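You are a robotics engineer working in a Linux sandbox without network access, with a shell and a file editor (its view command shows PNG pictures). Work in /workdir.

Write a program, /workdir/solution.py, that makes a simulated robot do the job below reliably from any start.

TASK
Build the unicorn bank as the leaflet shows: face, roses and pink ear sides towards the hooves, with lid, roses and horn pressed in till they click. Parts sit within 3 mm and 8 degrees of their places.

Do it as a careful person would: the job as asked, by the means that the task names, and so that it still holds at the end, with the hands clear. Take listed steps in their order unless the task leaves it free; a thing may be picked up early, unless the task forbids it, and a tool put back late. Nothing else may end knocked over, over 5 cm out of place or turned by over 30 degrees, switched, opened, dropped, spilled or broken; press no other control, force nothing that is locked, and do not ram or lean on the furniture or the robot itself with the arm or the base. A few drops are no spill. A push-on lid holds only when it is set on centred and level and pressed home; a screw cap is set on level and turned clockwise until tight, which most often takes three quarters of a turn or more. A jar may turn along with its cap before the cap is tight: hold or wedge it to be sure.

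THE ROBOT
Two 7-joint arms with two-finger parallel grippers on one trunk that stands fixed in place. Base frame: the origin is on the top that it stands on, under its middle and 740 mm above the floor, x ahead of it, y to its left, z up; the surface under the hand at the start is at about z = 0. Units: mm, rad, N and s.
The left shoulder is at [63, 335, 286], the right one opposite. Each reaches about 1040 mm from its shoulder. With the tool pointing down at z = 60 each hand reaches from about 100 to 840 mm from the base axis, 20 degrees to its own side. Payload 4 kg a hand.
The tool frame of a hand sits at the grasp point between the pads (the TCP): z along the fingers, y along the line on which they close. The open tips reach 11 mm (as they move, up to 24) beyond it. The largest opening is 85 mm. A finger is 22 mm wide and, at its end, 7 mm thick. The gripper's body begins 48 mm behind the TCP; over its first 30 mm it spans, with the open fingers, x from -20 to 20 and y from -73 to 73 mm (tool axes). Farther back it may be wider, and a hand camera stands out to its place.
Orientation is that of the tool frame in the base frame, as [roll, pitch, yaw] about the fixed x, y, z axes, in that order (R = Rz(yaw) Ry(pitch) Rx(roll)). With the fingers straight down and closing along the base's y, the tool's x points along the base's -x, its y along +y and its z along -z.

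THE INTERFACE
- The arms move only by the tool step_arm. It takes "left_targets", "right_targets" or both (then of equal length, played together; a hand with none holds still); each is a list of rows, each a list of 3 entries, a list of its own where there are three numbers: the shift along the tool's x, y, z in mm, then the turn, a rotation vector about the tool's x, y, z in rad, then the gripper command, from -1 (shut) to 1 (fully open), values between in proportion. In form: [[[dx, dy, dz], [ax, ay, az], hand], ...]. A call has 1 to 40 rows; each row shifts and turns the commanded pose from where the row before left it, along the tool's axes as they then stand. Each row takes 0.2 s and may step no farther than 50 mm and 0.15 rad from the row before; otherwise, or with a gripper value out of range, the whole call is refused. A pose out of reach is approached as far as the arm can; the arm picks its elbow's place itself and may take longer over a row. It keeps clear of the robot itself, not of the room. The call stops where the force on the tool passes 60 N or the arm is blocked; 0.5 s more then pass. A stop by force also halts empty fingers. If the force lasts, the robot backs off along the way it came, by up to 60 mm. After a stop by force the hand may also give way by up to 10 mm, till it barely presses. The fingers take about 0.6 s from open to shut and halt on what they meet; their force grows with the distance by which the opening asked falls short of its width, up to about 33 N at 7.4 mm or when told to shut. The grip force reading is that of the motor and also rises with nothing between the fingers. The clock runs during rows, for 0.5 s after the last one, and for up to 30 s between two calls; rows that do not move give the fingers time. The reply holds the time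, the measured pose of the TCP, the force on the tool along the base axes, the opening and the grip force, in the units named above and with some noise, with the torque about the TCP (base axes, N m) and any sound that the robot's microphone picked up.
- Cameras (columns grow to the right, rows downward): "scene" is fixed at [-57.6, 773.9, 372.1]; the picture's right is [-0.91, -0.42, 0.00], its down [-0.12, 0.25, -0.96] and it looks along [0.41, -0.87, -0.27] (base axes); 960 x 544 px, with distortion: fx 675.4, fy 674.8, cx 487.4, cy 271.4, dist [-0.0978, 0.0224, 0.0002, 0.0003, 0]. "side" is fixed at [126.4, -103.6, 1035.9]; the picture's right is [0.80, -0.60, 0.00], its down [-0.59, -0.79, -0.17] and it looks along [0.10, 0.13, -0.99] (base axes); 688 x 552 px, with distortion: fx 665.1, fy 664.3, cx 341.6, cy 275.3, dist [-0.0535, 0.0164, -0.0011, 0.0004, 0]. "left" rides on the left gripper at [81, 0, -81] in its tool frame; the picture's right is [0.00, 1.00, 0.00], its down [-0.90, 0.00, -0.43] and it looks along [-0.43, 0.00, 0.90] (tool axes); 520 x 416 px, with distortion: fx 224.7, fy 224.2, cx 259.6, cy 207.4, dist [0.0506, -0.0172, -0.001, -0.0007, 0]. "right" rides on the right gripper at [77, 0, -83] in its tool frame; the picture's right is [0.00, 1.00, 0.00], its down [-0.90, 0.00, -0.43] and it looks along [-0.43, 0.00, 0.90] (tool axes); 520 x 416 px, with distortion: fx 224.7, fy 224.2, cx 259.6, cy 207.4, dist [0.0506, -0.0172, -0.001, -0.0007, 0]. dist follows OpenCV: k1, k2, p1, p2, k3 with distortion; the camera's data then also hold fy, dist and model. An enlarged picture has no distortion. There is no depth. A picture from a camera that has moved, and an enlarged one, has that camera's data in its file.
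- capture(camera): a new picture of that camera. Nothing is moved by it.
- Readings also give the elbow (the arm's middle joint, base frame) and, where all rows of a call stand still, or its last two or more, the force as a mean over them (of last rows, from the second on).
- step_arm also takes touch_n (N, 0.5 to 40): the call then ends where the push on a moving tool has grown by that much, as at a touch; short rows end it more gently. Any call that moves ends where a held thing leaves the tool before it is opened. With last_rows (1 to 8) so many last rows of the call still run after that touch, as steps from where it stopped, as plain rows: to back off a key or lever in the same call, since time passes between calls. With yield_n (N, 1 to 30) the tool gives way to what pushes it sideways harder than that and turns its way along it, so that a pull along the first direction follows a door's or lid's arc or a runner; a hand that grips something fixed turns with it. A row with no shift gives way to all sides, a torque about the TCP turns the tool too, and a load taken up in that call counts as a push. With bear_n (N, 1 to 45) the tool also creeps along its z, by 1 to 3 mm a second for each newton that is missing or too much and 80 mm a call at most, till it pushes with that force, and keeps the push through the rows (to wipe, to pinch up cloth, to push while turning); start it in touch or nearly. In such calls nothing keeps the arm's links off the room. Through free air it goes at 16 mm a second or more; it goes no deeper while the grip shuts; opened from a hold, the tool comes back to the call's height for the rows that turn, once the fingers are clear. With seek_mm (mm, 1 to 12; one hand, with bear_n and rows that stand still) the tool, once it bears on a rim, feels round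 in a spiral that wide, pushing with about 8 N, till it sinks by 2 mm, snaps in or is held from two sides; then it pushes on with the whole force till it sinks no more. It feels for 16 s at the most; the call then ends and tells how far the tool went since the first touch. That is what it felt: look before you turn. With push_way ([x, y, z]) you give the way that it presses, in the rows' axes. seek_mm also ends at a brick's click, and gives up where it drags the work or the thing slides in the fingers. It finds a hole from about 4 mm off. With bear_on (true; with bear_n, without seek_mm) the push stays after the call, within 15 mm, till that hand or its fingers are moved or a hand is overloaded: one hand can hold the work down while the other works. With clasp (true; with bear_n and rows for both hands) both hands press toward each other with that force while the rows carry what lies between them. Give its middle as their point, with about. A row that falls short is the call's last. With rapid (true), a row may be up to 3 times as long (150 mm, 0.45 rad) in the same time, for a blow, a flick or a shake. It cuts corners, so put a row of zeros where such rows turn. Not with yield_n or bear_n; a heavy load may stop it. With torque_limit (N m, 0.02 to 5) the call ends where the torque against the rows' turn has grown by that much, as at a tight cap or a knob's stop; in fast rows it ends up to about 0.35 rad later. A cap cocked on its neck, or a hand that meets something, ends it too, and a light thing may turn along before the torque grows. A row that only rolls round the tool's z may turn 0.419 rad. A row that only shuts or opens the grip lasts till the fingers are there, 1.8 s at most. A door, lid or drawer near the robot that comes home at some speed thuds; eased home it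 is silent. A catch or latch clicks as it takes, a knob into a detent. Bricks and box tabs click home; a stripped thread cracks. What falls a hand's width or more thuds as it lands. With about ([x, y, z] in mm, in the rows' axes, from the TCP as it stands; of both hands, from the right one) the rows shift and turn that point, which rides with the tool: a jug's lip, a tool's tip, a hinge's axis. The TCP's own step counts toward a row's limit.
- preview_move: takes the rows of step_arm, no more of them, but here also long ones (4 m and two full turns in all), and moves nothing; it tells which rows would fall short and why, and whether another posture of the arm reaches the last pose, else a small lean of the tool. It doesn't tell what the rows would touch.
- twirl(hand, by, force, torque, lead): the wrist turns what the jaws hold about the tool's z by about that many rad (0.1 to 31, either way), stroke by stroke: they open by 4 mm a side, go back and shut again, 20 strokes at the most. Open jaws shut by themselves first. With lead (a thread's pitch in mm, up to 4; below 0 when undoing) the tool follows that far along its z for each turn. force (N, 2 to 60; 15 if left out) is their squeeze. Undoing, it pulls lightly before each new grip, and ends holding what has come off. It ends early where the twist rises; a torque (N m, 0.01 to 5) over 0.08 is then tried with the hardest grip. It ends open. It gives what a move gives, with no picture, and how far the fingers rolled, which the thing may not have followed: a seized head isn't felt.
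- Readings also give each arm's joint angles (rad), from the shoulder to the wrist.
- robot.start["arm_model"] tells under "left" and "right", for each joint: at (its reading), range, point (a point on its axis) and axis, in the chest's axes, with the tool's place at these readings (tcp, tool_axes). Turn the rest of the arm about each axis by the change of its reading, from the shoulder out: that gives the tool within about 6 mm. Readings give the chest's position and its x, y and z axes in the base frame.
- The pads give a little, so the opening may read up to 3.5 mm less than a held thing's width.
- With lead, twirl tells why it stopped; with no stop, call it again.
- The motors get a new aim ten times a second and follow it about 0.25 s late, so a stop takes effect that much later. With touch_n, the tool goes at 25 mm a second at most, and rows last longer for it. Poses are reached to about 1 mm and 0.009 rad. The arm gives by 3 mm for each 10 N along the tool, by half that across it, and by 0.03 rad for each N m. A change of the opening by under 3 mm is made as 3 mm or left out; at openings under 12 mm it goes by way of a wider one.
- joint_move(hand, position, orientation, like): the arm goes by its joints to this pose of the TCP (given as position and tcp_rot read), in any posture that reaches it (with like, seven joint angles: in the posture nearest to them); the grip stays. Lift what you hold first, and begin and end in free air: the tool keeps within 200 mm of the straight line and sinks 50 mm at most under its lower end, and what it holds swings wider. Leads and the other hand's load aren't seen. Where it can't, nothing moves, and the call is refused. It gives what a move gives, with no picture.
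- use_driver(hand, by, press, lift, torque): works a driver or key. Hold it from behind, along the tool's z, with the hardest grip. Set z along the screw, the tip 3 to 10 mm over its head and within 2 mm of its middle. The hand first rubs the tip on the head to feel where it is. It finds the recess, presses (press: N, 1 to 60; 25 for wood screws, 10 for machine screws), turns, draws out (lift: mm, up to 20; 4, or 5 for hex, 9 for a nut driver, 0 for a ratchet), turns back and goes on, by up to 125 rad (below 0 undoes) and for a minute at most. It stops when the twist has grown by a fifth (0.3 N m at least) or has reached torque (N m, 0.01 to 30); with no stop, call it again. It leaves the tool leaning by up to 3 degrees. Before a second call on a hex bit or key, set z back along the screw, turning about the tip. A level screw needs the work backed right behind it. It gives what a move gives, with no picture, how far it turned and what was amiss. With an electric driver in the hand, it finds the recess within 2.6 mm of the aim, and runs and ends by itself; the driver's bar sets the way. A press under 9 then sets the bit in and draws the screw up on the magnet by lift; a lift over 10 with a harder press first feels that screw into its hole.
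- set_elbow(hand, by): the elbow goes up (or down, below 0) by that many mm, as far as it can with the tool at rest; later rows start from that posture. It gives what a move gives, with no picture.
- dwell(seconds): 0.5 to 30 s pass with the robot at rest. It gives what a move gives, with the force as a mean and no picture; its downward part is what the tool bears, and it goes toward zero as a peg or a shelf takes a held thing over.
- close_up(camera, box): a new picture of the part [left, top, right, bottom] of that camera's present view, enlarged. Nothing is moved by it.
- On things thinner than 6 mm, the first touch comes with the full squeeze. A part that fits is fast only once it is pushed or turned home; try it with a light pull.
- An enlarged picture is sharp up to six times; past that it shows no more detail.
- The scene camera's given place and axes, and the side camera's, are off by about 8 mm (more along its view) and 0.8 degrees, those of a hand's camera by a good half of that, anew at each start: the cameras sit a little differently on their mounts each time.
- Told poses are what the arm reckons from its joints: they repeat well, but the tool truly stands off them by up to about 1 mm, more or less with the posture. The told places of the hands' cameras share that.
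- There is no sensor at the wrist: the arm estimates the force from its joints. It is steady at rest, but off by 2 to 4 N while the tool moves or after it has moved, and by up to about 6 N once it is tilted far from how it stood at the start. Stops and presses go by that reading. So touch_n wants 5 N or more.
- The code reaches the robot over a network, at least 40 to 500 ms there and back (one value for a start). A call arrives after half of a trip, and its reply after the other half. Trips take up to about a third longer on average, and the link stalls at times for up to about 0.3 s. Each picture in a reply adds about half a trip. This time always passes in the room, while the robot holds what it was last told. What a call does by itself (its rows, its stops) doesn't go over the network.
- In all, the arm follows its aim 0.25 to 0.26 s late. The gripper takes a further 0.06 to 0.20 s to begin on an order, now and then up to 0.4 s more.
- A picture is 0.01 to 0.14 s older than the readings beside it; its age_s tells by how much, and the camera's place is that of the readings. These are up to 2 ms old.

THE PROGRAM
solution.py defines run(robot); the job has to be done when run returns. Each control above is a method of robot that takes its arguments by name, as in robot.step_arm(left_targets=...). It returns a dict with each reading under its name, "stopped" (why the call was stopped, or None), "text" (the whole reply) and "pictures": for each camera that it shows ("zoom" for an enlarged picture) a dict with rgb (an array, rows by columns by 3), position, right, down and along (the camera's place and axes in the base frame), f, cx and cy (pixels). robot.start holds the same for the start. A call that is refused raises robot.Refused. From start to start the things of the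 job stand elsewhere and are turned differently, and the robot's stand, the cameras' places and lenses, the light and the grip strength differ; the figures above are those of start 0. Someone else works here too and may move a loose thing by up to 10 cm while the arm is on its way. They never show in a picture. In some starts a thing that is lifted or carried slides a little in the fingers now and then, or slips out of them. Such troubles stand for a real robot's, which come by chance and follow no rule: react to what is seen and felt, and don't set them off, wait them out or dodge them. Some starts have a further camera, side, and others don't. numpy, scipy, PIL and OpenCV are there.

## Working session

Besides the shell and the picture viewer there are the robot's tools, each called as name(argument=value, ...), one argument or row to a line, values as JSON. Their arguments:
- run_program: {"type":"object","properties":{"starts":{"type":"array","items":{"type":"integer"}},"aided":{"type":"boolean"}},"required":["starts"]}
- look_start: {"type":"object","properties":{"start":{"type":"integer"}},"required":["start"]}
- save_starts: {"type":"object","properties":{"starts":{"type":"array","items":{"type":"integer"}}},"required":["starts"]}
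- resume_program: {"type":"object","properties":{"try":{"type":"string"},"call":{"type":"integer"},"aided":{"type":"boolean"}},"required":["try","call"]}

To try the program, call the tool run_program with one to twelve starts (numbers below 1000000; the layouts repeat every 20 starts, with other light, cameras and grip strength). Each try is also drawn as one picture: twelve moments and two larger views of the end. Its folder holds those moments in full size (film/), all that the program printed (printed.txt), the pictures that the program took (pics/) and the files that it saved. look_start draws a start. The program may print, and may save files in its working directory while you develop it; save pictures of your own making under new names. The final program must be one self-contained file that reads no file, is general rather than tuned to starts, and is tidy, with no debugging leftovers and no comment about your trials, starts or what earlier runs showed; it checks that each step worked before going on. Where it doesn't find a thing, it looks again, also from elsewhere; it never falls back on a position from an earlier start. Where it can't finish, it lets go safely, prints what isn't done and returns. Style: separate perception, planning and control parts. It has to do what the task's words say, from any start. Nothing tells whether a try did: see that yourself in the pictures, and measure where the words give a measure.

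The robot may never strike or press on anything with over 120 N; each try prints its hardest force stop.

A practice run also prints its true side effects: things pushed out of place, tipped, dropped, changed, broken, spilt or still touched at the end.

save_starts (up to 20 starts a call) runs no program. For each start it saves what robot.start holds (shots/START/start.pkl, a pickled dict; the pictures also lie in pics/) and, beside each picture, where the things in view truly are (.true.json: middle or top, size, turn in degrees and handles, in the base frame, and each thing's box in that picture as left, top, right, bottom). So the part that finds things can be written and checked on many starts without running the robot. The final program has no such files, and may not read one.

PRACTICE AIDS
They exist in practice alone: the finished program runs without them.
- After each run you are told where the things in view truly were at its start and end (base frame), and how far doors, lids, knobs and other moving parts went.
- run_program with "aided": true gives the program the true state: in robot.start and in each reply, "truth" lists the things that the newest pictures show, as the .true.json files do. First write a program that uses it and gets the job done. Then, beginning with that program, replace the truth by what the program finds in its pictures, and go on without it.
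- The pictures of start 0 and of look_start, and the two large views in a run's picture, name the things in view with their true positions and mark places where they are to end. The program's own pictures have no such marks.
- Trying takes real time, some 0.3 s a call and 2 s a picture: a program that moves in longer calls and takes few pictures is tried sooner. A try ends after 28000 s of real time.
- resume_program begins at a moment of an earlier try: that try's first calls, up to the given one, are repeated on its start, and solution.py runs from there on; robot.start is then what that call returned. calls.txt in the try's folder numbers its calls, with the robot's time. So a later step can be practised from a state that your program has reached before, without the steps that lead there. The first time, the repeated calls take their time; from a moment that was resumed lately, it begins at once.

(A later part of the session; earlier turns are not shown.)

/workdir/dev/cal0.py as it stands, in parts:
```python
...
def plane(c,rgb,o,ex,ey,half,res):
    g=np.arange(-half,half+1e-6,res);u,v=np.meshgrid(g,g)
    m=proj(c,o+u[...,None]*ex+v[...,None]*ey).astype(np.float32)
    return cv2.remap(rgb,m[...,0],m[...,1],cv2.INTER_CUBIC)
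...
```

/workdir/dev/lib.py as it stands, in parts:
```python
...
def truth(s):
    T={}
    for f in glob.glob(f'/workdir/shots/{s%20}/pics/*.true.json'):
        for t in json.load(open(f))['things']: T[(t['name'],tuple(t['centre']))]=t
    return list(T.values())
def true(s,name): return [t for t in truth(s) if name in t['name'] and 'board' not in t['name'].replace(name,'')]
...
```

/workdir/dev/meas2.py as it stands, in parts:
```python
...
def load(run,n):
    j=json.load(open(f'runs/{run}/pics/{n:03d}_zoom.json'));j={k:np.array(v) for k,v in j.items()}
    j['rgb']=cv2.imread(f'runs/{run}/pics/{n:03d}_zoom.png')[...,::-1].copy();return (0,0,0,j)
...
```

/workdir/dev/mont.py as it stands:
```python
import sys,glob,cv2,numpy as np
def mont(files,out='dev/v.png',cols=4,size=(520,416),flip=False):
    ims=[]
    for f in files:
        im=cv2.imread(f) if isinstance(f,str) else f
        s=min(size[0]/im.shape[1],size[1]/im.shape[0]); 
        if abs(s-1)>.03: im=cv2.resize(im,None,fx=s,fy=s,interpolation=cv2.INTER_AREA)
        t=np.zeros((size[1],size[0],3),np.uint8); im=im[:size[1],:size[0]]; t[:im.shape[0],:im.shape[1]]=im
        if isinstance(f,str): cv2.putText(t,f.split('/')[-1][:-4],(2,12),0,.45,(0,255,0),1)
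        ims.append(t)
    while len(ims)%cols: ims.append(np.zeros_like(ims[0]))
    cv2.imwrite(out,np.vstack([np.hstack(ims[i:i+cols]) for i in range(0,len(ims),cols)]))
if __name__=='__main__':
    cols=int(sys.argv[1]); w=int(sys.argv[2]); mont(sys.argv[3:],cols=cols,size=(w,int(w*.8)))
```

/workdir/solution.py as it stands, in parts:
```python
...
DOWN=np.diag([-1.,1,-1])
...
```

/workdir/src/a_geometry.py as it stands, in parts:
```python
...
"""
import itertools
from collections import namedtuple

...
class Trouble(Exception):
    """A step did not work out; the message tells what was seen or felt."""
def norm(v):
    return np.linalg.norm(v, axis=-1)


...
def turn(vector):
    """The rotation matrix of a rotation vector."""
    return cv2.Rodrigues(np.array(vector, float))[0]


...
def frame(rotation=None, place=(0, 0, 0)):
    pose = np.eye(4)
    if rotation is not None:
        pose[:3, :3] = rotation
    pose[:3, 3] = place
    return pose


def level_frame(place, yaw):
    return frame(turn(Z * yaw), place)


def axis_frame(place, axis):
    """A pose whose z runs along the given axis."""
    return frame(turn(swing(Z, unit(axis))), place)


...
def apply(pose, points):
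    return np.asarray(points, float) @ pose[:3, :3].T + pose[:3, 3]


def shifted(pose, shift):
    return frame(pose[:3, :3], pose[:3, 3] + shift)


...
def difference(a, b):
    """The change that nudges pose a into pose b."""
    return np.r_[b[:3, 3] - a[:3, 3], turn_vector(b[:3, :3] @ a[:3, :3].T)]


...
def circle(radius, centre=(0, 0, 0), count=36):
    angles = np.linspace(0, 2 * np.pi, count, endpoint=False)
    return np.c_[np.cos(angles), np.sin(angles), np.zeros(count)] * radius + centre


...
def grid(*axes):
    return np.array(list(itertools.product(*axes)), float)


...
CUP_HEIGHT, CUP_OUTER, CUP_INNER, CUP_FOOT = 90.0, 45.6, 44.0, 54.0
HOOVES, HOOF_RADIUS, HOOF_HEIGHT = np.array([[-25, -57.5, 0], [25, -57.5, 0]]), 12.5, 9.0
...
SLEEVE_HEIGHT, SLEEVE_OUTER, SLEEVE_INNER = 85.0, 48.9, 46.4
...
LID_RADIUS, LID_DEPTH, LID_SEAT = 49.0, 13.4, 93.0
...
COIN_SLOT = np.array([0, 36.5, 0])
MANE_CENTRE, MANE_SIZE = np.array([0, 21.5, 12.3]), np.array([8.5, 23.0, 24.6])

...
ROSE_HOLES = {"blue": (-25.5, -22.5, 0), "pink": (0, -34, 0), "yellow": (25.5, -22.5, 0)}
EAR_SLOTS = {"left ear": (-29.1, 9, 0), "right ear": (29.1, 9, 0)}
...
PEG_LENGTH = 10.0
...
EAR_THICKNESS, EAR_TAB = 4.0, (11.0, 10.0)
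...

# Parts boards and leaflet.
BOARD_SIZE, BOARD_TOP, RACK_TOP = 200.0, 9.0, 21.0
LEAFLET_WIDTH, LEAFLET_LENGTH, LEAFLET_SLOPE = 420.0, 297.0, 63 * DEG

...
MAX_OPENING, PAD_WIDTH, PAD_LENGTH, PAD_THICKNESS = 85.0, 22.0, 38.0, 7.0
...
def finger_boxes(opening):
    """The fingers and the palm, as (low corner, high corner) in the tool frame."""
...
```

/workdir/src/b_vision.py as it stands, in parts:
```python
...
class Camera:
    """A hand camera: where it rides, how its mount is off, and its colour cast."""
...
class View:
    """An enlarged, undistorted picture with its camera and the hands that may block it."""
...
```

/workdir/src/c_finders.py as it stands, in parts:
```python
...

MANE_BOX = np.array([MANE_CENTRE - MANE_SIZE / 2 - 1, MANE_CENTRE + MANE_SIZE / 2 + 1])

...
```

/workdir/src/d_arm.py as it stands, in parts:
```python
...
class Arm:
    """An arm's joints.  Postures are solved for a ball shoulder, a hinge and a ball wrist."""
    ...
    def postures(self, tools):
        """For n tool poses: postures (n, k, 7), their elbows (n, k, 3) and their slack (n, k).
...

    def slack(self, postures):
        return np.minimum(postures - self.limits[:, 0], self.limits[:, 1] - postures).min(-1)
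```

View /workdir/dev/v.png

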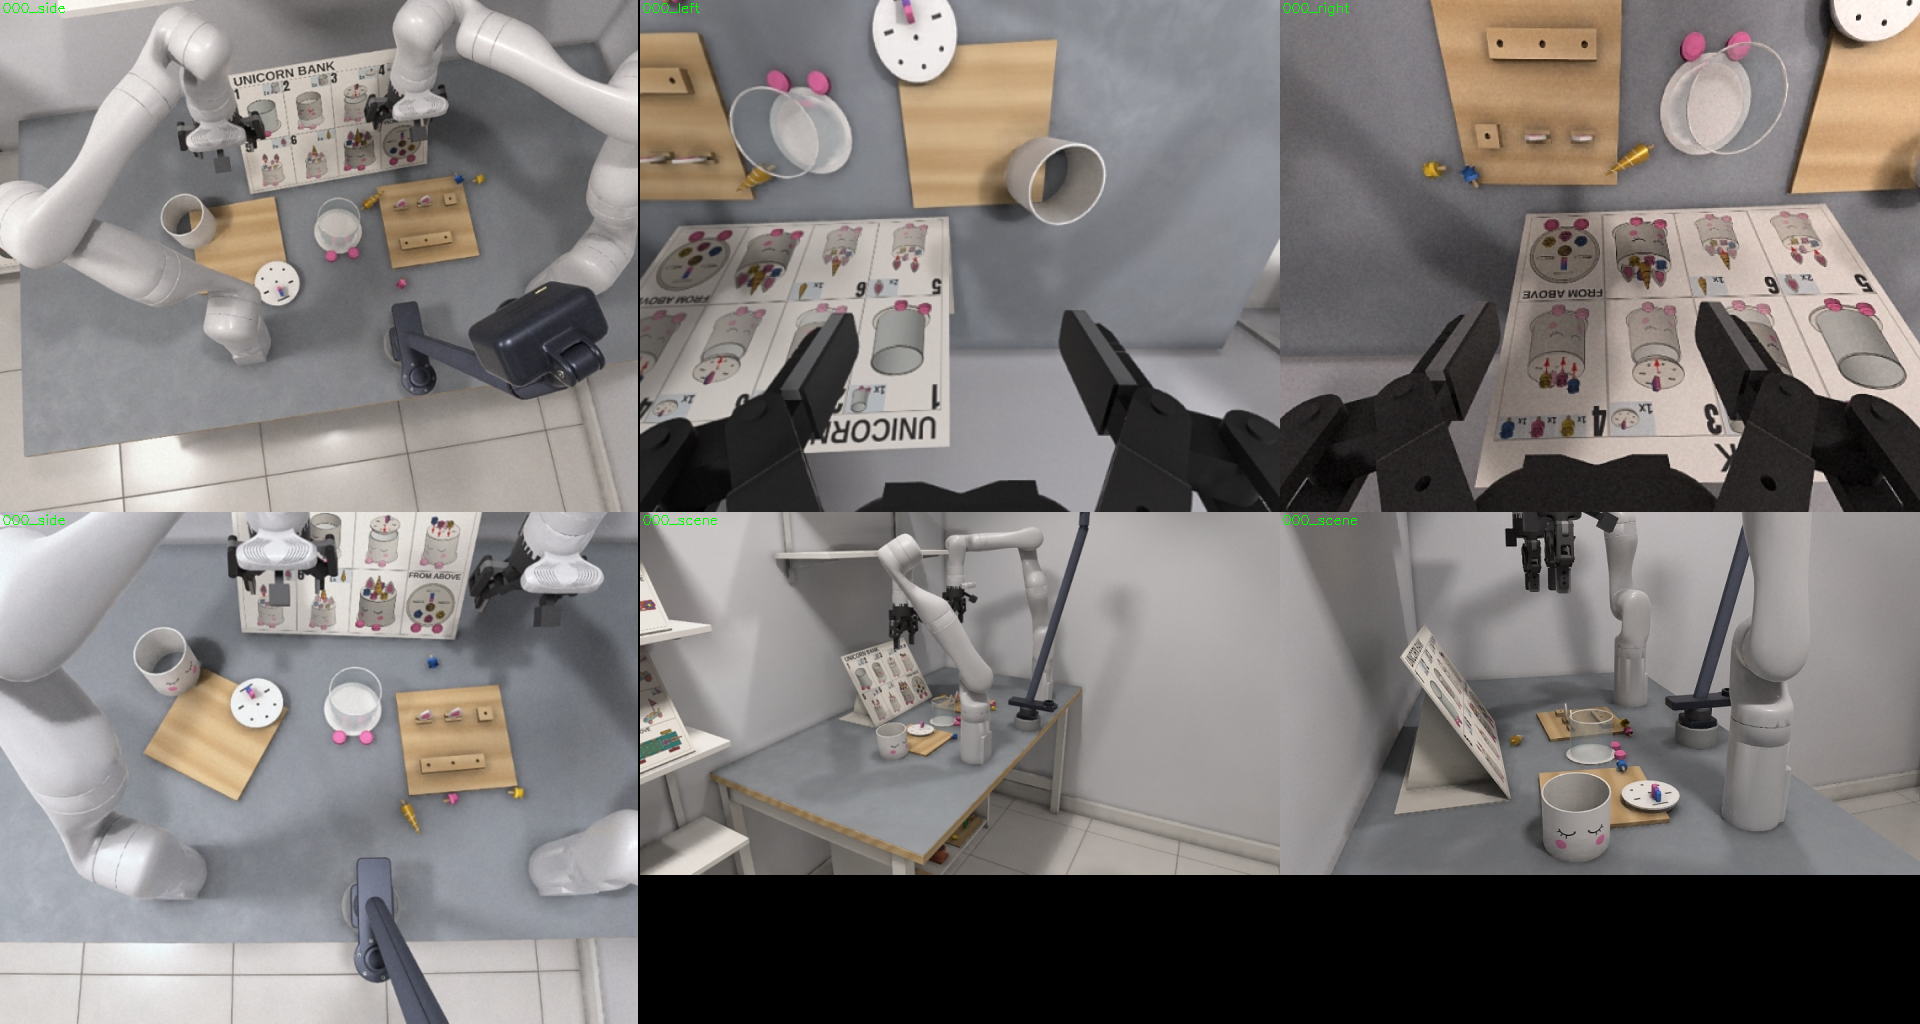

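```bash
cd /workdir && cat > dev/t4.py <<'EOF'
from lib import *
def ray(s,c,u,v):
    p=pickle.load(open(f'shots/{s}/start.pkl','rb'))['pictures'][c]
    K=np.array([[p['f'],0,p['cx']],[0,p['fy'],p['cy']],[0,0,1]])
    x,y=cv2.undistortPoints(np.array([[[u,v]]],float),K,np.array(p['dist']))[0,0]
    return np.array(p['position']),x*np.array(p['right'])+y*np.array(p['down'])+np.array(p['along'])
def hit(r,k,val): return (r[0]+r[1]*(val-r[0][k])/r[1][k]).round()
print('13 leaflet',true(13,'leaflet')[0]['centre'],true(13,'leaflet')[0]['yaw'])
a=hit(ray(13,'scene',(712-640)*1.5,(773-512)*1.5),2,0);b=hit(ray(13,'scene',(842-640)*1.5,(702-512)*1.5),2,0);print('far edge',a,b, hit(ray(13,'scene',(925-640)*1.5,(853-512)*1.5),2,0),hit(ray(13,'scene',(1082-640)*1.5,(688-512)*1.5),2,0))
for px in[(776,556),(790,598),(788,560),(822,565)]:
    for x in (a[0]+20,a[0]-100,a[0]-180): print(px,hit(ray(13,'scene',(px[0]-640)*1.5,(px[1]-512)*1.5),0,x),end=' ')
    print()
print('2 leaflet',true(2,'leaflet')[0]['centre']); k=688/640
print(hit(ray(2,'side',22*k,118*k),2,0),hit(ray(2,'side',595*k,45*k),2,0),'shelf',[hit(ray(2,'side',60*k,30*k),2,z) for z in(300,400,500)])
print('bar',hit(ray(9,'side',373*k,(858-512)*k),2,110),hit(ray(9,'side',357*k,(858-512)*k),2,110))
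for s in range(20): print(s,true(s,'leaflet')[0]['centre'],true(s,'leaflet')[0]['yaw'],true(s,'cup')[0]['centre'],[(t['centre'],t['yaw']) for t in truth(s) if 'board' in t['name']])
EOF
python3 dev/t4.py; python3 dev/mont.py 1 1300 shots/13/pics/000_scene.png
```

```text
13 leaflet [601.0, 82.0, 133.0] -89.0
far edge [743. 809.   0.] [836.  93.   0.] [-60. 811.   0.] [ -80. -617.    0.]
(776, 556) [763. 432. 650.] (776, 556) [643. 533. 652.] (776, 556) [563. 601. 654.] 
(790, 598) [763. 389. 502.] (790, 598) [643. 495. 518.] (790, 598) [563. 565. 529.] 
(788, 560) [763. 381. 634.] (788, 560) [643. 487. 638.] (788, 560) [563. 558. 641.] 
(822, 565) [763. 216. 609.] (822, 565) [643. 337. 616.] (822, 565) [563. 419. 620.] 
2 leaflet [506.0, 79.0, 133.0]
[705. 810.   0.] [ 688. -645.    0.] shelf [array([702., 602., 300.]), array([620., 567., 400.]), array([538., 532., 500.])]
bar [ 82.  -3. 110.] [ 83.  22. 110.]
0 [607.0, 15.0, 133.0] -90.0 [323.0, 1.0, 45.0] [([298.0, -209.0, 11.0], -92.0), ([347.0, 211.0, 5.0], -99.0)]
1 [580.0, -84.0, 133.0] -100.0 [320.0, -22.0, 45.0] [([325.0, -255.0, 11.0], -90.0), ([326.0, 194.0, 5.0], -86.0)]
2 [506.0, 79.0, 133.0] -88.0 [275.0, 100.0, 45.0] [([275.0, -105.0, 11.0], -90.0), ([285.0, 328.0, 5.0], -88.0)]
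3 [618.0, 178.0, 133.0] -89.0 [334.0, 164.0, 45.0] [([325.0, -48.0, 11.0], -92.0), ([330.0, 390.0, 5.0], -95.0)]
4 [599.0, -34.0, 133.0] -96.0 [290.0, 7.0, 45.0] [([328.0, 240.0, 5.0], -67.0), ([289.0, -216.0, 11.0], -93.0)]
5 [512.0, -29.0, 133.0] -89.0 [263.0, -57.0, 45.0] [([238.0, 182.0, 5.0], -93.0), ([257.0, -254.0, 11.0], -95.0)]
6 [542.0, -25.0, 133.0] -88.0 [248.0, 20.0, 45.0] [([287.0, 206.0, 5.0], -95.0), ([238.0, -179.0, 11.0], -87.0)]
7 [588.0, -61.0, 133.0] -97.0 [325.0, -50.0, 45.0] [([307.0, 175.0, 5.0], -77.0), ([300.0, -228.0, 11.0], -84.0)]
8 [608.0, 177.0, 133.0] -89.0 [311.0, 158.0, 45.0] [([313.0, 392.0, 5.0], -65.0), ([325.0, -55.0, 11.0], -90.0)]
9 [614.0, 21.0, 133.0] -93.0 [356.0, 21.0, 45.0] [([303.0, -169.0, 11.0], -85.0), ([322.0, 277.0, 5.0], -117.0)]
10 [560.0, 146.0, 133.0] -94.0 [259.0, 127.0, 45.0] [([275.0, -55.0, 11.0], -90.0), ([303.0, 341.0, 5.0], -96.0)]
11 [576.0, 36.0, 133.0] -98.0 [342.0, 30.0, 45.0] [([325.0, -155.0, 11.0], -90.0), ([292.0, 250.0, 5.0], -82.0)]
12 [554.0, -51.0, 133.0] -91.0 [290.0, -28.0, 45.0] [([325.0, -255.0, 11.0], -90.0), ([285.0, 177.0, 5.0], -89.0)]
13 [601.0, 82.0, 133.0] -89.0 [303.0, 104.0, 45.0] [([302.0, 304.0, 5.0], -90.0), ([325.0, -105.0, 11.0], -90.0)]
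14 [617.0, -11.0, 133.0] -91.0 [362.0, -35.0, 45.0] [([319.0, 171.0, 5.0], -86.0), ([301.0, -243.0, 11.0], -88.0)]
15 [587.0, 124.0, 133.0] -88.0 [319.0, 150.0, 45.0] [([299.0, -43.0, 11.0], -85.0), ([301.0, 391.0, 5.0], -81.0)]
16 [621.0, 17.0, 133.0] -89.0 [298.0, -8.0, 45.0] [([320.0, 206.0, 5.0], -91.0), ([325.0, -205.0, 11.0], -90.0)]
17 [575.0, 89.0, 133.0] -90.0 [331.0, 85.0, 45.0] [([314.0, 339.0, 5.0], -87.0), ([314.0, -100.0, 11.0], -97.0)]
18 [596.0, 22.0, 133.0] -95.0 [305.0, 34.0, 45.0] [([287.0, 260.0, 5.0], -81.0), ([289.0, -173.0, 11.0], -76.0)]
19 [611.0, 179.0, 133.0] -88.0 [330.0, 158.0, 45.0] [([314.0, -48.0, 11.0], -90.0), ([348.0, 353.0, 5.0], -80.0)]
```

```bash
cd /workdir && cat > dev/build.py <<'EOF'
import glob,sys
files=sorted(glob.glob('/workdir/src/[a-y]_*.py'))+sys.argv[1:]
open('/workdir/solution.py','w').write('\n\n'.join(open(f).read().rstrip('\n')+'\n' for f in files))
EOF
cat > dev/x1.py <<'EOF'
def run(robot):
    import time
    np.set_printoptions(precision=3,suppress=True,linewidth=160)
    d=robot.start;chest=frame(np.transpose(d['chest axes']),d['chest position'])
    tool=lambda r,h:frame(Rotation.from_euler('xyz',r[h+'_tcp_rot']).as_matrix(),r[h+'_position'])
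    last=d
    h='left';a=Arm(d['arm_model'][h],chest)
    for place,R,k in [((330,300,330),DOWN,None),((330,300,330),turn(Z*2.5)@DOWN,None),((300,250,300),turn(Z*-2.5)@DOWN,None),((300,250,250),turn(Y*-.8)@DOWN,None),((300,250,250),turn(Y*-.8)@DOWN,8),((300,250,250),turn(X*-.8)@DOWN,None),((330,300,330),DOWN,2)]:
        T=frame(R,place);P,E,S=a.postures(T[None]);q=np.array(last[h+'_joint angles'])
        c=norm(P[0]-q)+100*(S[0]<.05)+np.repeat(np.abs(a.SWIVELS-a.SWIVELS[5 if k is None else k]),4)*10
        like=P[0,c.argmin()];t0=time.time()
        try: r=robot.joint_move(hand=h,position=list(map(float,place)),orientation=Rotation.from_matrix(R).as_euler('xyz').tolist(),like=like.tolist())
        except robot.Refused as e: print('refused',e);continue
        print('like',like,'\ngot ',np.array(r[h+'_joint angles']),'dt',round(r['time']-last['time'],1),round(time.time()-t0,2),difference(T,tool(r,h)),r['stopped'],r['text'][:150].split('\n')[0])
        r=robot.step_arm(left_targets=[[[0,0,0],[0,0,0],1]]*3);print('still',difference(T,tool(r,h)),np.array(r[h+'_joint angles']))
        r=robot.step_arm(left_targets=[[[0,0,20],[0,0,0],1]]*4);print('down ',difference(T@frame(place=(0,0,80)),tool(r,h)),np.array(r[h+'_joint angles']))
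        r=robot.step_arm(left_targets=[[[0,0,-20],[0,0,0],1]]*4);print('up   ',difference(T,tool(r,h)),np.array(r[h+'_joint angles']))
        last=r
EOF
python3 dev/build.py dev/x1.py
```

```text
(no output)
```

run_program(
  starts=[0],
)

```text
start 0: the program ran to its end; ended at 45 s after 22 calls; force stops 0; side effects: none; picture: runs/008_start0/film.png
truly, at the start (base frame, mm): bank cup middle [323.0, 1.0, 45.0], turned -65.0 degrees; face sleeve middle [390.0, 176.0, 52.0], turned -155.0 degrees; foam ear middle [340.0, -156.0, 35.0], turned -92.0 degrees; foam ear middle [338.0, -210.0, 35.0], turned -92.0 degrees; maned bank lid middle [257.0, 262.0, 28.0], turned -174.0 degrees; peg rose middle [450.0, -314.0, 10.0], turned -97.0 degrees; peg rose middle [414.0, -256.0, 10.0], turned -103.0 degrees; peg rose middle [172.0, -145.0, 10.0], turned -14.0 degrees; peg horn middle [334.0, -111.0, 17.0], turned 177.0 degrees; bank second parts board middle [298.0, -209.0, 11.0], turned -92.0 degrees; leaflet middle [607.0, 15.0, 133.0], turned -90.0 degrees; bank first parts board middle [347.0, 211.0, 5.0], turned -99.0 degrees
truly, at the end (base frame, mm): bank cup middle [323.0, 1.0, 45.0], turned -65.0 degrees; face sleeve middle [390.0, 176.0, 52.0], turned -155.0 degrees; foam ear middle [340.0, -156.0, 35.0], turned -92.0 degrees; foam ear middle [338.0, -210.0, 35.0], turned -92.0 degrees; maned bank lid middle [257.0, 262.0, 28.0], turned -174.0 degrees; peg rose middle [450.0, -314.0, 10.0], turned -97.0 degrees; peg rose middle [414.0, -256.0, 10.0], turned -103.0 degrees; peg rose middle [172.0, -145.0, 10.0], turned -14.0 degrees; peg horn middle [334.0, -111.0, 17.0], turned 177.0 degrees; bank first parts board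 middle [347.0, 211.0, 5.0], turned -99.0 degrees; bank second parts board middle [298.0, -209.0, 11.0], turned -92.0 degrees
  1.871  0.16   1.381  2.772] 
got  [ 1.393 -0.262  1.025  1.892  0.227  1.393  2.717] dt 3.9 3.58 [-0.4    0.1    0.2    0.    -0.002 -0.002] None time: 3.9
still [-0.3    0.     0.3    0.    -0.002 -0.002] [ 1.393 -0.262  1.023  1.89   0.227  1.393  2.717]
down  [-0.3    0.     0.4    0.002 -0.    -0.002] [ 1.501 -0.166  1.265  2.1    0.18   1.098  2.822]
up    [ 0.     0.6    0.4   -0.002 -0.005  0.001] [ 1.407 -0.272  1.028  1.892  0.237  1.393  2.705]
like [ 0.129 -0.091  0.     1.871  0.     1.361  0.513] 
got  [ 0.222 -0.089  0.101  1.869  0.01   1.361  0.522] dt 7.1 6.2 [-0.4   -0.2    0.1    0.002  0.001 -0.002] None time: 15.0
still [-0.4   -0.2    0.2    0.002  0.001 -0.004] [ 0.222 -0.089  0.103  1.869  0.01   1.361  0.524]
down  [ 0.2    0.2   -0.4    0.002  0.002 -0.002] [ 0.211 -0.014  0.103  2.073  0.003  1.086  0.534]
up    [-0.4    0.     0.1    0.001 -0.001 -0.004] [ 0.215 -0.091  0.096  1.871  0.01   1.36   0.524]
like [ 0.343 -0.115  0.     1.99   0.     1.266 -0.984] 
got  [ 0.288 -0.112 -0.026  1.988  0.     1.264 -0.958] dt 5.1 4.0 [ 0.3    0.4   -0.3    0.001 -0.002  0.002] None time: 24.1
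still [ 0.3    0.2   -0.2    0.001 -0.002  0.   ] [ 0.288 -0.112 -0.026  1.988 -0.002  1.265 -0.956]
down  [-0.2    0.1   -0.1    0.002 -0.001  0.002] [ 0.283 -0.016 -0.035  2.185  0.002  0.972 -0.962]
up    [-0.5    0.1    0.1    0.001 -0.004  0.002] [ 0.278 -0.113 -0.037  1.99  -0.002  1.264 -0.956]
refused it found no way there; nothing moved
refused it found no way there; nothing moved
like [-0.525  0.157  0.     2.261 -0.704  1.283 -2.211] 
got  [-0.469  0.164  0.077  2.25  -0.698  1.299 -2.197] dt 4.6 4.4 [-0.2    0.5   -0.1    0.004 -0.    -0.001] None time: 32.8
still [-0.2    0.4    0.     0.004 -0.    -0.002] [-0.469  0.162  0.077  2.25  -0.698  1.299 -2.197]
down  [-0.2    0.088 -0.563  0.002 -0.    -0.004] [-0.393  0.276 -0.063  2.402 -0.897  1.012 -2.1  ]
up    [ 0.     1.     0.     0.006 -0.002  0.002] [-0.506  0.162  0.037  2.25  -0.695  1.292 -2.203]
like [-1.58  -0.503 -1.093  1.871 -0.443  1.524 -2.576] 
got  [-1.641 -0.478 -1.124  1.843 -0.428  1.524 -2.552] dt 3.7 3.62 [-0.1   -0.1    0.1    0.001 -0.    -0.004] None time: 40.6
still [-0.1   -0.2    0.1   -0.002  0.    -0.004] [-1.639 -0.476 -1.122  1.843 -0.428  1.524 -2.552]
down  [-0.3   -0.3   -0.3   -0.002  0.    -0.004] [-1.749 -0.506 -1.29   2.047 -0.508  1.285 -2.484]
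up    [-0.3   -0.6    0.1    0.001 -0.002 -0.005] [-1.635 -0.476 -1.122  1.843 -0.428  1.522 -2.555]
```

```bash
cd /workdir && python3 - <<'EOF'
s=open('src/d_arm.py').read()
s=s.replace('''    def slack(self, postures):
        return np.minimum(postures - self.limits[:, 0], self.limits[:, 1] - postures).min(-1)
''','''    def slack(self, postures):
        return np.minimum(postures - self.limits[:, 0], self.limits[:, 1] - postures).min(-1)

    def exact(self, posture, tool):
        """The nearby posture that puts the tool at just that pose."""
        weights = np.array([1, 1, 1, 300, 300, 300])
        for _ in range(4):
            links = self.links(posture)
            axes = np.einsum("jab,jb->ja", links[:, :3, :3], self.axes)
            points = np.einsum("jab,jb->ja", links[:, :3, :3], self.points) + links[:, :3, 3]
            reached = links[6] @ self.tool
            slopes = (np.c_[np.cross(axes, reached[:3, 3] - points), axes] * weights).T
            posture = posture + slopes.T @ np.linalg.solve(
                slopes @ slopes.T + 400 * np.eye(6), difference(reached, tool) * weights)
        return posture


Solid = namedtuple("Solid", "pose half radius")
Solid.__doc__ = "A box about the pose's origin, grown by the radius in its x-y plane."


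def block(width, depth, low, high, at=(0, 0, 0)):
    return Solid(frame(place=np.add(at, Z * (low + high) / 2)),
                 np.array([width, depth, high - low]) / 2, 0.0)


def post(radius, low, high, at=(0, 0, 0)):
    return block(0, 0, low, high, at)._replace(radius=radius)


def placed(pose, solids):
    return [solid._replace(pose=pose @ solid.pose) for solid in solids]


def rod(start, end, radius):
    return placed(axis_frame(start, end - start),
                  [post(radius, -radius, norm(end - start) + radius)])


PEG_SHAPE = [post(2.75, -PEG_LENGTH, 0)]
BOARD_SHAPE = [block(BOARD_SIZE, BOARD_SIZE, 0, BOARD_TOP)]
SHAPES = {
    "cup": [post(CUP_FOOT, 0, 5), post(CUP_OUTER, 0, CUP_HEIGHT)]
           + [post(HOOF_RADIUS, 0, HOOF_HEIGHT + 2, hoof) for hoof in HOOVES],
    "sleeve": [post(SLEEVE_OUTER, -SLEEVE_HEIGHT, 0)],
    "lid": [post(LID_RADIUS, -LID_DEPTH, 0), block(*MANE_SIZE[:2], 0, MANE_SIZE[2], MANE_FOOT)],
    "rose": PEG_SHAPE + [post(9.5, 0, 6), post(10.5, 6, 17)],
    "horn": PEG_SHAPE + [post(10.5, 0, 19), post(9, 19, 30), post(6.5, 30, 44), post(3.5, 44, 60)],
    "ear": [block(EAR_TAB[0], EAR_THICKNESS, -EAR_TAB[1], 0), block(25, EAR_THICKNESS, 0, 27),
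            block(17, EAR_THICKNESS, 27, 41)],
    "board": BOARD_SHAPE,
    "rack": BOARD_SHAPE + [block(*size, 0, RACK_TOP, at) for size, at in RACK_BLOCKS],
    # The leaflet, and behind it the wall with its shelf.
    "leaflet": placed(frame(turn(X * LEAFLET_SLOPE)), [
        block(LEAFLET_WIDTH + 10, LEAFLET_LENGTH, -60, 4, Y * LEAFLET_LENGTH / 2)])
        + [block(LEAFLET_WIDTH, 130, 0, 100, Y * 130), block(3000, 200, 0, 1500, Y * 350),
           block(3000, 400, 560, 690, Y * 265)],
}
# The table, the wall on the right, and the trunk.
SURROUNDINGS = [block(4000, 4000, -200, 0), block(4000, 200, 0, 1500, Y * -665),
                block(195, 90, 0, 135), post(45, 0, 1100, X * -20)]

# The gripper behind its fingers, as spheres (x, y, z, radius) with a margin.
HAND_BODY = np.array(
    [(x, y, -70, 22) for x in (-4, 4) for y in (-53, -26, 0, 26, 53)]
    + [(0, y, -92, 26) for y in (-35, 0, 35)] + [(0, 0, z, 46) for z in range(-135, -320, -30)]
    + [(82, 0, -99, 32), (50, 0, -108, 22)] + [(62, y, -153, 25) for y in (-28, 0, 28)]
    + [(-46, y, z, 17) for y in (-9, 9) for z in (-95, -112)], float)


def finger_points(opening):
    """Points on both fingers, as spheres without a radius."""
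    counts = [(5, 2, 8), (3, 2, 6), (3, 4, 3)] * 2
    return as_spheres(np.vstack([grid(*map(np.linspace, *box, count))
                                 for box, count in zip(finger_boxes(opening), counts)]))


def as_spheres(points, radius=0.0):
    return np.concatenate([points, np.full_like(points[..., :1], radius)], -1)


def surface_points(solids):
    """A few points on the edges of some solids."""
    ring = circle(1, count=12)
    return np.vstack([apply(solid.pose, np.sign(ring + 1e-3) * solid.half * [1, 1, 0]
                            + ring * solid.radius + Z * side * solid.half[2])
                      for solid in solids for side in (-1, 0, 1)])


def carried(tools, spheres):
    """Spheres of the tool's frame at each of n tool poses, as (n, m, 4)."""
    moved = np.empty((len(tools), *spheres.shape))
    moved[..., :3] = spheres[:, :3] @ np.swapaxes(tools[:, :3, :3], 1, 2) + tools[:, None, :3, 3]
    moved[..., 3] = spheres[:, 3]
    return moved


def gaps(spheres, solids, enough=40.0):
    """Each sphere's distance from the nearest solid, up to a distance that is enough."""
    points, radii = spheres[..., :3].reshape(-1, 3).astype(np.float32), spheres[..., 3].ravel()
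    least = np.full(len(points), enough)
    low, high = points.min(0), points.max(0)
    for solid in solids:
        axes, centre = solid.pose[:3, :3], solid.pose[:3, 3]
        span = np.abs(axes) @ (solid.half + [solid.radius, solid.radius, 0])
        if np.max(np.maximum(low - centre, centre - high) - span) > enough + radii.max():
            continue
        x, y, z = (np.abs((points - np.float32(centre)) @ np.float32(axes))
                   - np.float32(solid.half)).T
        flat = outside(x, y) - solid.radius
        least = np.minimum(least, outside(flat, z) - radii)
    return least.reshape(spheres.shape[:-1])


def outside(a, b):
    """The signed distance from a corner, given those from its two sides."""
    return np.sqrt(np.maximum(a, 0) ** 2 + np.maximum(b, 0) ** 2) + np.minimum(np.maximum(a, b), 0)


def line_of(start, end, shares, radius):
    """Spheres at some shares of the way between two arrays of points."""
    start, end = np.broadcast_arrays(start, end)
    shares = np.array(shares)[:, None]
    return as_spheres(start[..., None, :] * (1 - shares) + end[..., None, :] * shares, radius)


def limb_spheres(arm, elbows, wrists):
    return np.concatenate([line_of(arm.shoulder, elbows, (0.5, 0.75, 1), 62),
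                           line_of(elbows, wrists, (0.25, 0.5, 0.75, 1), 56)], -2)


def column_of(arm):
    return [post(62, 0, arm.shoulder[2] + 55, arm.points[0] * [1, 1, 0])]


def arm_solids(arm, posture):
    """An arm as it stands, for the other one to keep clear of."""
    tool, elbow, wrist = arm.place(posture)
    return (column_of(arm) + rod(arm.shoulder, elbow, 70) + rod(elbow, wrist, 65)
            + placed(tool, [post(62, -320, -100), post(115, -175, -45), post(80, -45, 35)]))


def kind_of(name):
    return "rose" if name in ROSE_HOLES else "ear" if name in EAR_SLOTS else name


class Room:
    """Where the things were last seen, and which of them are built in."""

    def __init__(self):
        self.poses = {}
        self.built = []

    def solids(self, without=()):
        return SURROUNDINGS + [solid for name, pose in self.poses.items() if name not in without
                               for solid in placed(pose, SHAPES[kind_of(name)])]
''')
open('src/d_arm.py','w').write(s)
s=open('src/a_geometry.py').read()
s=s.replace("MANE_CENTRE, MANE_SIZE = np.array([0, 21.5, 12.3]), np.array([8.5, 23.0, 24.6])","MANE_FOOT, MANE_SIZE = np.array([0, 21.5, 0]), np.array([8.5, 23.0, 24.6])")
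s=s.replace('''# Parts boards and leaflet.
BOARD_SIZE, BOARD_TOP, RACK_TOP = 200.0, 9.0, 21.0
''','''# Parts boards: origin in the middle, on the table.  One of them carries the racks.
BOARD_SIZE, BOARD_TOP, RACK_TOP = 200.0, 9.0, 21.0
RACK_HOLES = np.array([(-47, -50, RACK_TOP), (0, -50, RACK_TOP), (47, -50, RACK_TOP),
                       (55, 40, RACK_TOP)])
EAR_STANDS = {"left ear": np.array([-55, 40, 19.0]), "right ear": np.array([0, 40, 19.0])}
RACK_BLOCKS = [((120, 28), (0, -50, 0)), ((25, 25), (55, 40, 0)),
               ((28, 14), (0, 40, 0)), ((28, 14), (-55, 40, 0))]

# Leaflet: origin in the middle of its lower edge, y away from the reader.
''')
s=s.replace("import itertools\n","import heapq\nimport itertools\n")
open('src/a_geometry.py','w').write(s)
s=open('src/c_finders.py').read()
s=s.replace("MANE_BOX = np.array([MANE_CENTRE - MANE_SIZE / 2 - 1, MANE_CENTRE + MANE_SIZE / 2 + 1])","MANE_BOX = MANE_FOOT + MANE_SIZE * [(-0.5, -0.5, 0), (0.5, 0.5, 1)] + [[-1], [1]]")
open('src/c_finders.py','w').write(s)
EOF
cat > src/e_routes.py <<'EOF'
# ======================================================================================
# Planning: where a hand can work, and how it gets there
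# ======================================================================================

def raised(tools, height):
    tools = np.array(tools)
    tools[..., 2, 3] += height
    return tools


def hand_costs(tools, opening, solids, lift):
    """The cost of tight places for a hand that comes straight down on each tool pose."""
    costs = np.zeros(len(tools))
    for spheres, heights, weight in ((HAND_BODY, (0, lift / 2, lift), 4.0),
                                     (finger_points(opening), (0, 5, 12, 24, 45), 2.0)):
        fit = np.isfinite(costs)
        if not fit.any():
            break
        least = np.min([gaps(carried(raised(tools[fit], height), spheres), solids, 10).min(1)
                        for height in heights], axis=0)
        costs[fit] += np.where(least > 0, weight / (np.abs(least) + 0.7), np.inf)
    return costs


def posture_costs(arm, tools, solids, lift):
    """For each tool pose: the postures at that height above it, and what working so costs."""
    costs, ends = np.repeat(0.8 * arm.SWIVELS ** 2, 4), []
    for height in (0, lift):
        poses = raised(tools, height)
        postures, elbows, slack = arm.postures(poses)
        wrists = poses[:, None, :3, 3] - arm.lengths[2] * poses[:, None, :3, 2]
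        clear = gaps(limb_spheres(arm, elbows[:, ::4], wrists), solids).min(-1).repeat(4, 1)
        slack = np.minimum(slack, np.minimum(postures[..., 3] - 0.3, np.abs(postures[..., 5])))
        costs = costs + np.where((slack > 0.06) & (clear > 0),
                                 0.1 / (np.abs(slack) + 1e-3) + 6 / (np.abs(clear) + 10), np.inf)
        ends.append(postures)
    return ends[1], np.where(np.abs(ends[1] - ends[0]).max(-1) < 0.9, costs, np.inf)


def site_costs(arm, tools, opening, solids, lift):
    """What it costs this arm to work at each tool pose; infinite where it can't."""
    costs = posture_costs(arm, tools, solids, lift)[1].min(1)
    fit = np.isfinite(costs)
    if fit.any():
        costs[fit] += hand_costs(tools[fit], opening, solids + column_of(arm), lift)
    return costs


def stride(a, b):
    """How far apart two postures are; a roll of the wrist counts for little."""
    return norm((a - b) * [1, 1.5, 0.7, 1.5, 0.7, 1, 0.3])


class Router:
    """Finds a chain of postures between which an arm can move by its joints."""

    def __init__(self, arm, solids, opening, load):
        self.arm, self.solids = arm, solids
        tips = grid((0,), (-opening / 2 - 5, opening / 2 + 5), (-30, -10, 10))
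        self.spheres = np.vstack([HAND_BODY + [0, 0, 0, 8], as_spheres(tips, 30),
                                  as_spheres(np.reshape(load, (-1, 3)), 15)])

    def clearance(self, postures):
        tools, elbows, wrists = self.arm.place(postures)
        hand = carried(tools, self.spheres)
        upper_arm = line_of(self.arm.shoulder, elbows, np.linspace(0, 1, 7), 55)
        own = norm(hand[:, None, :, :3] - upper_arm[:, :, None, :3]) - hand[:, None, :, 3] - 55
        return np.min([gaps(hand, self.solids + column_of(self.arm)).min(1), own.min((1, 2)),
                       gaps(limb_spheres(self.arm, elbows, wrists), self.solids).min(1)], axis=0)

    def passable(self, a, b):
        """Whether the straight move is clear, or at least no tighter than its ends."""
        postures = np.linspace(a, b, int(np.abs(a - b).max() / 0.05) + 3)
        clear = self.clearance(postures)
        shares = np.linspace(0, 1, len(postures))
        return np.all(clear >= np.minimum(clear[0], 0) * (1 - shares)
                      + np.minimum(clear[-1], 0) * shares - 1)

    def detours(self, start, goal):
        """Postures to go by: above the direct way, and high in front of the shoulder."""
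        direct = np.linspace(start, goal, 4)
        tools = self.arm.place(direct)[0]
        front = self.arm.shoulder * [1, 0.7, 0] + [270, 0, 380]
        stops = [(posture, shifted(tool, shift)) for posture, tool in zip(direct, tools)
                 for shift in ((0, 0, 90), (0, 0, 190), (80, 0, 140), (-80, 0, 140))]
        stops += [(posture, frame(turn(Z * yaw) @ DOWN, front)) for posture in (start, goal)
                  for yaw in np.arange(4) * np.pi / 2]
        postures, _, slack = self.arm.postures(np.array([tool for _, tool in stops]))
        strides = stride(postures, np.array([near for near, _ in stops])[:, None])
        best = np.where(slack > 0.1, strides, np.inf).argmin(1)
        postures = postures[np.arange(len(stops)), best]
        return postures[(self.arm.slack(postures) > 0.1) & (self.clearance(postures) > 0)]

    def route(self, start, goal):
        """The postures after the start, or None."""
        if self.passable(start, goal):
            return self.in_legs([start, goal])
        nodes = [start, goal, *self.detours(start, goal)]
        queue, reached = [(0.0, 0.0, [0])], set()
        while queue:
            _, length, path = heapq.heappop(queue)
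            if path[-1] in reached or len(path) > 1 and not self.passable(nodes[path[-2]],
                                                                          nodes[path[-1]]):
                continue
            if path[-1] == 1:
                return self.in_legs([nodes[index] for index in path])
            reached.add(path[-1])
            for index, node in enumerate(nodes):
                so_far = length + stride(nodes[path[-1]], node) + 0.3
                heapq.heappush(queue, (so_far + stride(node, goal), so_far, path + [index]))
        return None

    def in_legs(self, postures):
        """Halve the moves on which the tool would swing wide or sink."""
        legs = []
        for a, b in zip(postures, postures[1:]):
            places = self.arm.place(np.linspace(a, b, 9))[0][:, :3, 3]
            swings = norm(places - np.linspace(places[0], places[-1], 9)).max() > 110
            sinks = places[:, 2].min() < places[[0, -1], 2].min() - 25
            legs += self.in_legs([a, (a + b) / 2, b]) if swings or sinks else [b]
        return legs


def routes_to(router, start, tool, lift):
    """Routes to the height above a tool pose from which the arm can come down on it."""
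    postures, costs = (values[0] for values in
                       posture_costs(router.arm, tool[None], router.solids, lift))
    costs = costs + 0.35 * stride(postures, start)
    for index in costs.argsort()[:4]:
        if np.isfinite(costs[index]):
            route = router.route(start, router.arm.exact(postures[index], raised(tool, lift)))
            if route:
                yield route
EOF
cat > src/g_control.py <<'EOF'
# ======================================================================================
# Control
# ======================================================================================

class Rig:
    """The robot: its newest readings and its two hands."""

    def __init__(self, robot):
        self.robot = robot
        self.readings = dict(robot.start)
        self.hands = [Hand(self, side) for side in ("left", "right")]

    def call(self, control, **arguments):
        reply = getattr(self.robot, control)(**arguments)
        self.readings.update(reply)
        return reply


class Hand:
    """One arm with its gripper and its camera."""

    def __init__(self, rig, side):
        self.rig, self.side = rig, side
        start = rig.readings
        chest = frame(np.transpose(start["chest axes"]), start["chest position"])
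        self.arm = Arm(start["arm_model"][side], chest)
        self.camera = Camera(start["pictures"][side], self.pose)
        self.aim = self.pose            # the commanded pose, from which rows count
        self.asked = self.opening       # the commanded opening
        self.held = None                # the name of the part in the fingers
        self.grip = None                # that part's pose in the tool's frame

    def reading(self, name):
        return np.array(self.rig.readings[f"{self.side}_{name}"], float)

    @property
    def pose(self):
        return frame(Rotation.from_euler("xyz", self.reading("tcp_rot")).as_matrix(),
                     self.reading("position"))

    @property
    def opening(self):
        return float(self.reading("grip_width"))

    @property
    def force(self):
        return self.reading("wrist_force")

    @property
    def posture(self):
        return self.reading("joint angles")

    @property
    def other(self):
        return next(hand for hand in self.rig.hands if hand is not self)

    def play(self, steps, **options):
        """Run rows of (shift, turn) at the commanded opening."""
        command = float(np.clip(2 * self.asked / MAX_OPENING - 1, -1, 1))
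        rows = [[list(map(float, shift)), list(map(float, spin)), command] for shift, spin in steps]
        return self.rig.call("step_arm", **{f"{self.side}_targets": rows}, **options)

    def move(self, goal, pace=30.0, **options):
        """Go straight to a pose by so many mm a row; tells whether nothing stopped the hand."""
        way = difference(self.aim, goal)
        count = int(min(40, max(norm(way[:3]) / pace, norm(way[3:]) / 0.1) + 1))
        spin = self.aim[:3, :3].T @ way[3:] / count
        steps = [((self.aim[:3, :3] @ turn(spin * row)).T @ way[:3] / count, spin)
                 for row in range(count)]
        stopped = self.play(steps, **options)["stopped"]
        self.aim = self.pose if stopped else goal
        return not stopped

    def shift(self, way, pace=30.0, **options):
        return self.move(shifted(self.aim, way), pace, **options)

    def rest(self, rows=3, **options):
        return self.play([((0, 0, 0), (0, 0, 0))] * rows, **options)

    def set_opening(self, opening):
        self.asked = opening
        self.rest(1)

    def follow(self, route, goal):
        """Move by the joints through a chain of postures, the last of which is at the goal."""
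        poses = [*self.arm.place(np.array(route))[0][:-1], goal]
        for posture, pose in zip(route, poses):
            reply = self.rig.call(
                "joint_move", hand=self.side, position=pose[:3, 3].tolist(), like=posture.tolist(),
                orientation=Rotation.from_matrix(pose[:3, :3]).as_euler("xyz").tolist())
            self.aim = self.pose if reply["stopped"] else pose
            if reply["stopped"]:
                raise Trouble(f"the {self.side} arm stopped on its way: {reply['stopped']}")

    def picture(self, box):
        reply = self.rig.call("close_up", camera=self.side, box=box)
        return View(reply["pictures"]["zoom"], self.camera,
                    [(hand.pose, hand.opening) for hand in self.rig.hands])

    def look_at(self, point, radius):
        """A picture of a ball round that point."""
        axes = (self.pose @ self.camera.mount)[:3, :3]
        return self.picture(self.camera.box(self.pose, circle(radius, count=8) @ axes.T + point))

    def obstacles(self, room, without=()):
        return room.solids((self.held, *without)) + arm_solids(self.other.arm, self.other.posture)

    def travel(self, room, tool, lift=0.0):
        """Go to the height above a tool pose, in a posture that can come down on it."""
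        load = [] if self.held is None else \
            apply(self.grip, surface_points(SHAPES[kind_of(self.held)]))
        router = Router(self.arm, self.obstacles(room), self.opening, load)
        for _ in range(3):
            start = self.posture
            for route in routes_to(router, start, tool, lift):
                try:
                    return self.follow(route, raised(tool, lift))
                except self.rig.robot.Refused:
                    if stride(start, self.posture) > 0.05:
                        break
            else:
                break
        raise Trouble(f"no clear way for the {self.side} hand")
EOF
cat > dev/x2.py <<'EOF'
def run(robot):
    import pickle,time
    rig=Rig(robot);room=Room();left,right=rig.hands;log=[]
    room.poses['leaflet']=level_frame((420,50,0),-np.pi/2)
    def station(hand,y):
        t=time.time();hand.travel(room,frame(DOWN,(310,y,380)));hand.rest(2)
        for b in ([0,0,300,240],[220,0,520,240]):
            r=rig.call('close_up',camera=hand.side,box=b);log.append(('tile',hand.side,r['pictures']['zoom'],[(h.pose,h.opening) for h in rig.hands]))
        for t in r.get('truth',[]):
            if ('rose' in t['name'] or 'horn' in t['name'] or 'ear' in t['name'].split()) : seen[tuple(t['centre'])]=t['name']
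        for c,n in seen.items():
            if abs(c[1]-y)<170:
                axes = (hand.pose @ hand.camera.mount)[:3, :3]
                r=rig.call('close_up',camera=hand.side,box=hand.camera.box(hand.pose,circle(45,count=8)@axes.T+c));log.append((n,hand.side,r['pictures']['zoom'],[(h.pose,h.opening) for h in rig.hands],c))
    seen={tuple(t['centre']):t['name'] for t in robot.start['truth'] if 'rose' in t['name'] or 'horn' in t['name'] or 'foam' in t['name']}
    station(right,-300);station(left,400);station(left,130)
    left.travel(room,frame(DOWN,(250,560,400)));station(right,-50)
    pickle.dump(log,open('survey.pkl','wb'))
EOF
python3 dev/build.py dev/x2.py && python3 -c "import solution"
```

```text
(no output)
```

run_program(
  starts=[0,1],
  aided=true,
)

```text
start 0: the program ran to its end; ended at 57 s after 26 calls; force stops 0; side effects: none; picture: runs/009_start0/film.png
truly, at the start (base frame, mm): bank cup middle [323.0, 1.0, 45.0], turned -65.0 degrees; face sleeve middle [390.0, 176.0, 52.0], turned -155.0 degrees; foam ear middle [340.0, -156.0, 35.0], turned -92.0 degrees; foam ear middle [338.0, -210.0, 35.0], turned -92.0 degrees; maned bank lid middle [257.0, 262.0, 28.0], turned -174.0 degrees; peg rose middle [450.0, -314.0, 10.0], turned -97.0 degrees; peg rose middle [414.0, -256.0, 10.0], turned -103.0 degrees; peg rose middle [172.0, -145.0, 10.0], turned -14.0 degrees; peg horn middle [334.0, -111.0, 17.0], turned 177.0 degrees; bank second parts board middle [298.0, -209.0, 11.0], turned -92.0 degrees; leaflet middle [607.0, 15.0, 133.0], turned -90.0 degrees; bank first parts board middle [347.0, 211.0, 5.0], turned -99.0 degrees
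truly, at the end (base frame, mm): bank cup middle [323.0, 1.0, 45.0], turned -65.0 degrees; face sleeve middle [390.0, 176.0, 52.0], turned -155.0 degrees; foam ear middle [340.0, -156.0, 35.0], turned -92.0 degrees; foam ear middle [338.0, -210.0, 35.0], turned -92.0 degrees; maned bank lid middle [257.0, 262.0, 28.0], turned -174.0 degrees; peg rose middle [450.0, -314.0, 10.0], turned -97.0 degrees; peg rose middle [414.0, -256.0, 10.0], turned -103.0 degrees; peg rose middle [172.0, -145.0, 10.0], turned -14.0 degrees; peg horn middle [334.0, -111.0, 17.0], turned 177.0 degrees; bank second parts board middle [298.0, -209.0, 11.0], turned -92.0 degrees; leaflet middle [607.0, 15.0, 133.0], turned -90.0 degrees

start 1: the program ran to its end; ended at 58 s after 25 calls; force stops 0; side effects: none; picture: runs/009_start1/film.png
truly, at the start (base frame, mm): bank cup middle [320.0, -22.0, 45.0], turned -87.0 degrees; face sleeve middle [432.0, 310.0, 47.0], turned 62.0 degrees; foam ear middle [365.0, -200.0, 35.0], turned -90.0 degrees; foam ear middle [365.0, -255.0, 35.0], turned -90.0 degrees; maned bank lid middle [216.0, 209.0, 27.0], turned 157.0 degrees; peg rose middle [181.0, -289.0, 10.0], turned -20.0 degrees; peg rose middle [247.0, -298.0, 19.0], turned 14.0 degrees; peg rose middle [270.0, -136.0, 10.0], turned 5.0 degrees; peg horn middle [217.0, -248.0, 14.0], turned 178.0 degrees; leaflet middle [580.0, -84.0, 133.0], turned -100.0 degrees; bank second parts board middle [325.0, -255.0, 11.0], turned -90.0 degrees; bank first parts board middle [326.0, 194.0, 5.0], turned -86.0 degrees
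truly, at the end (base frame, mm): bank cup middle [320.0, -22.0, 45.0], turned -87.0 degrees; face sleeve middle [432.0, 310.0, 47.0], turned 62.0 degrees; foam ear middle [365.0, -200.0, 35.0], turned -90.0 degrees; foam ear middle [365.0, -255.0, 35.0], turned -90.0 degrees; maned bank lid middle [216.0, 209.0, 27.0], turned 157.0 degrees; peg rose middle [181.0, -289.0, 10.0], turned -20.0 degrees; peg rose middle [247.0, -298.0, 19.0], turned 14.0 degrees; peg rose middle [270.0, -136.0, 10.0], turned 5.0 degrees; peg horn middle [217.0, -248.0, 14.0], turned 178.0 degrees; leaflet middle [580.0, -84.0, 133.0], turned -100.0 degrees; bank second parts board middle [325.0, -255.0, 11.0], turned -90.0 degrees; bank first parts board middle [326.0, 194.0, 5.0], turned -86.0 degrees
```

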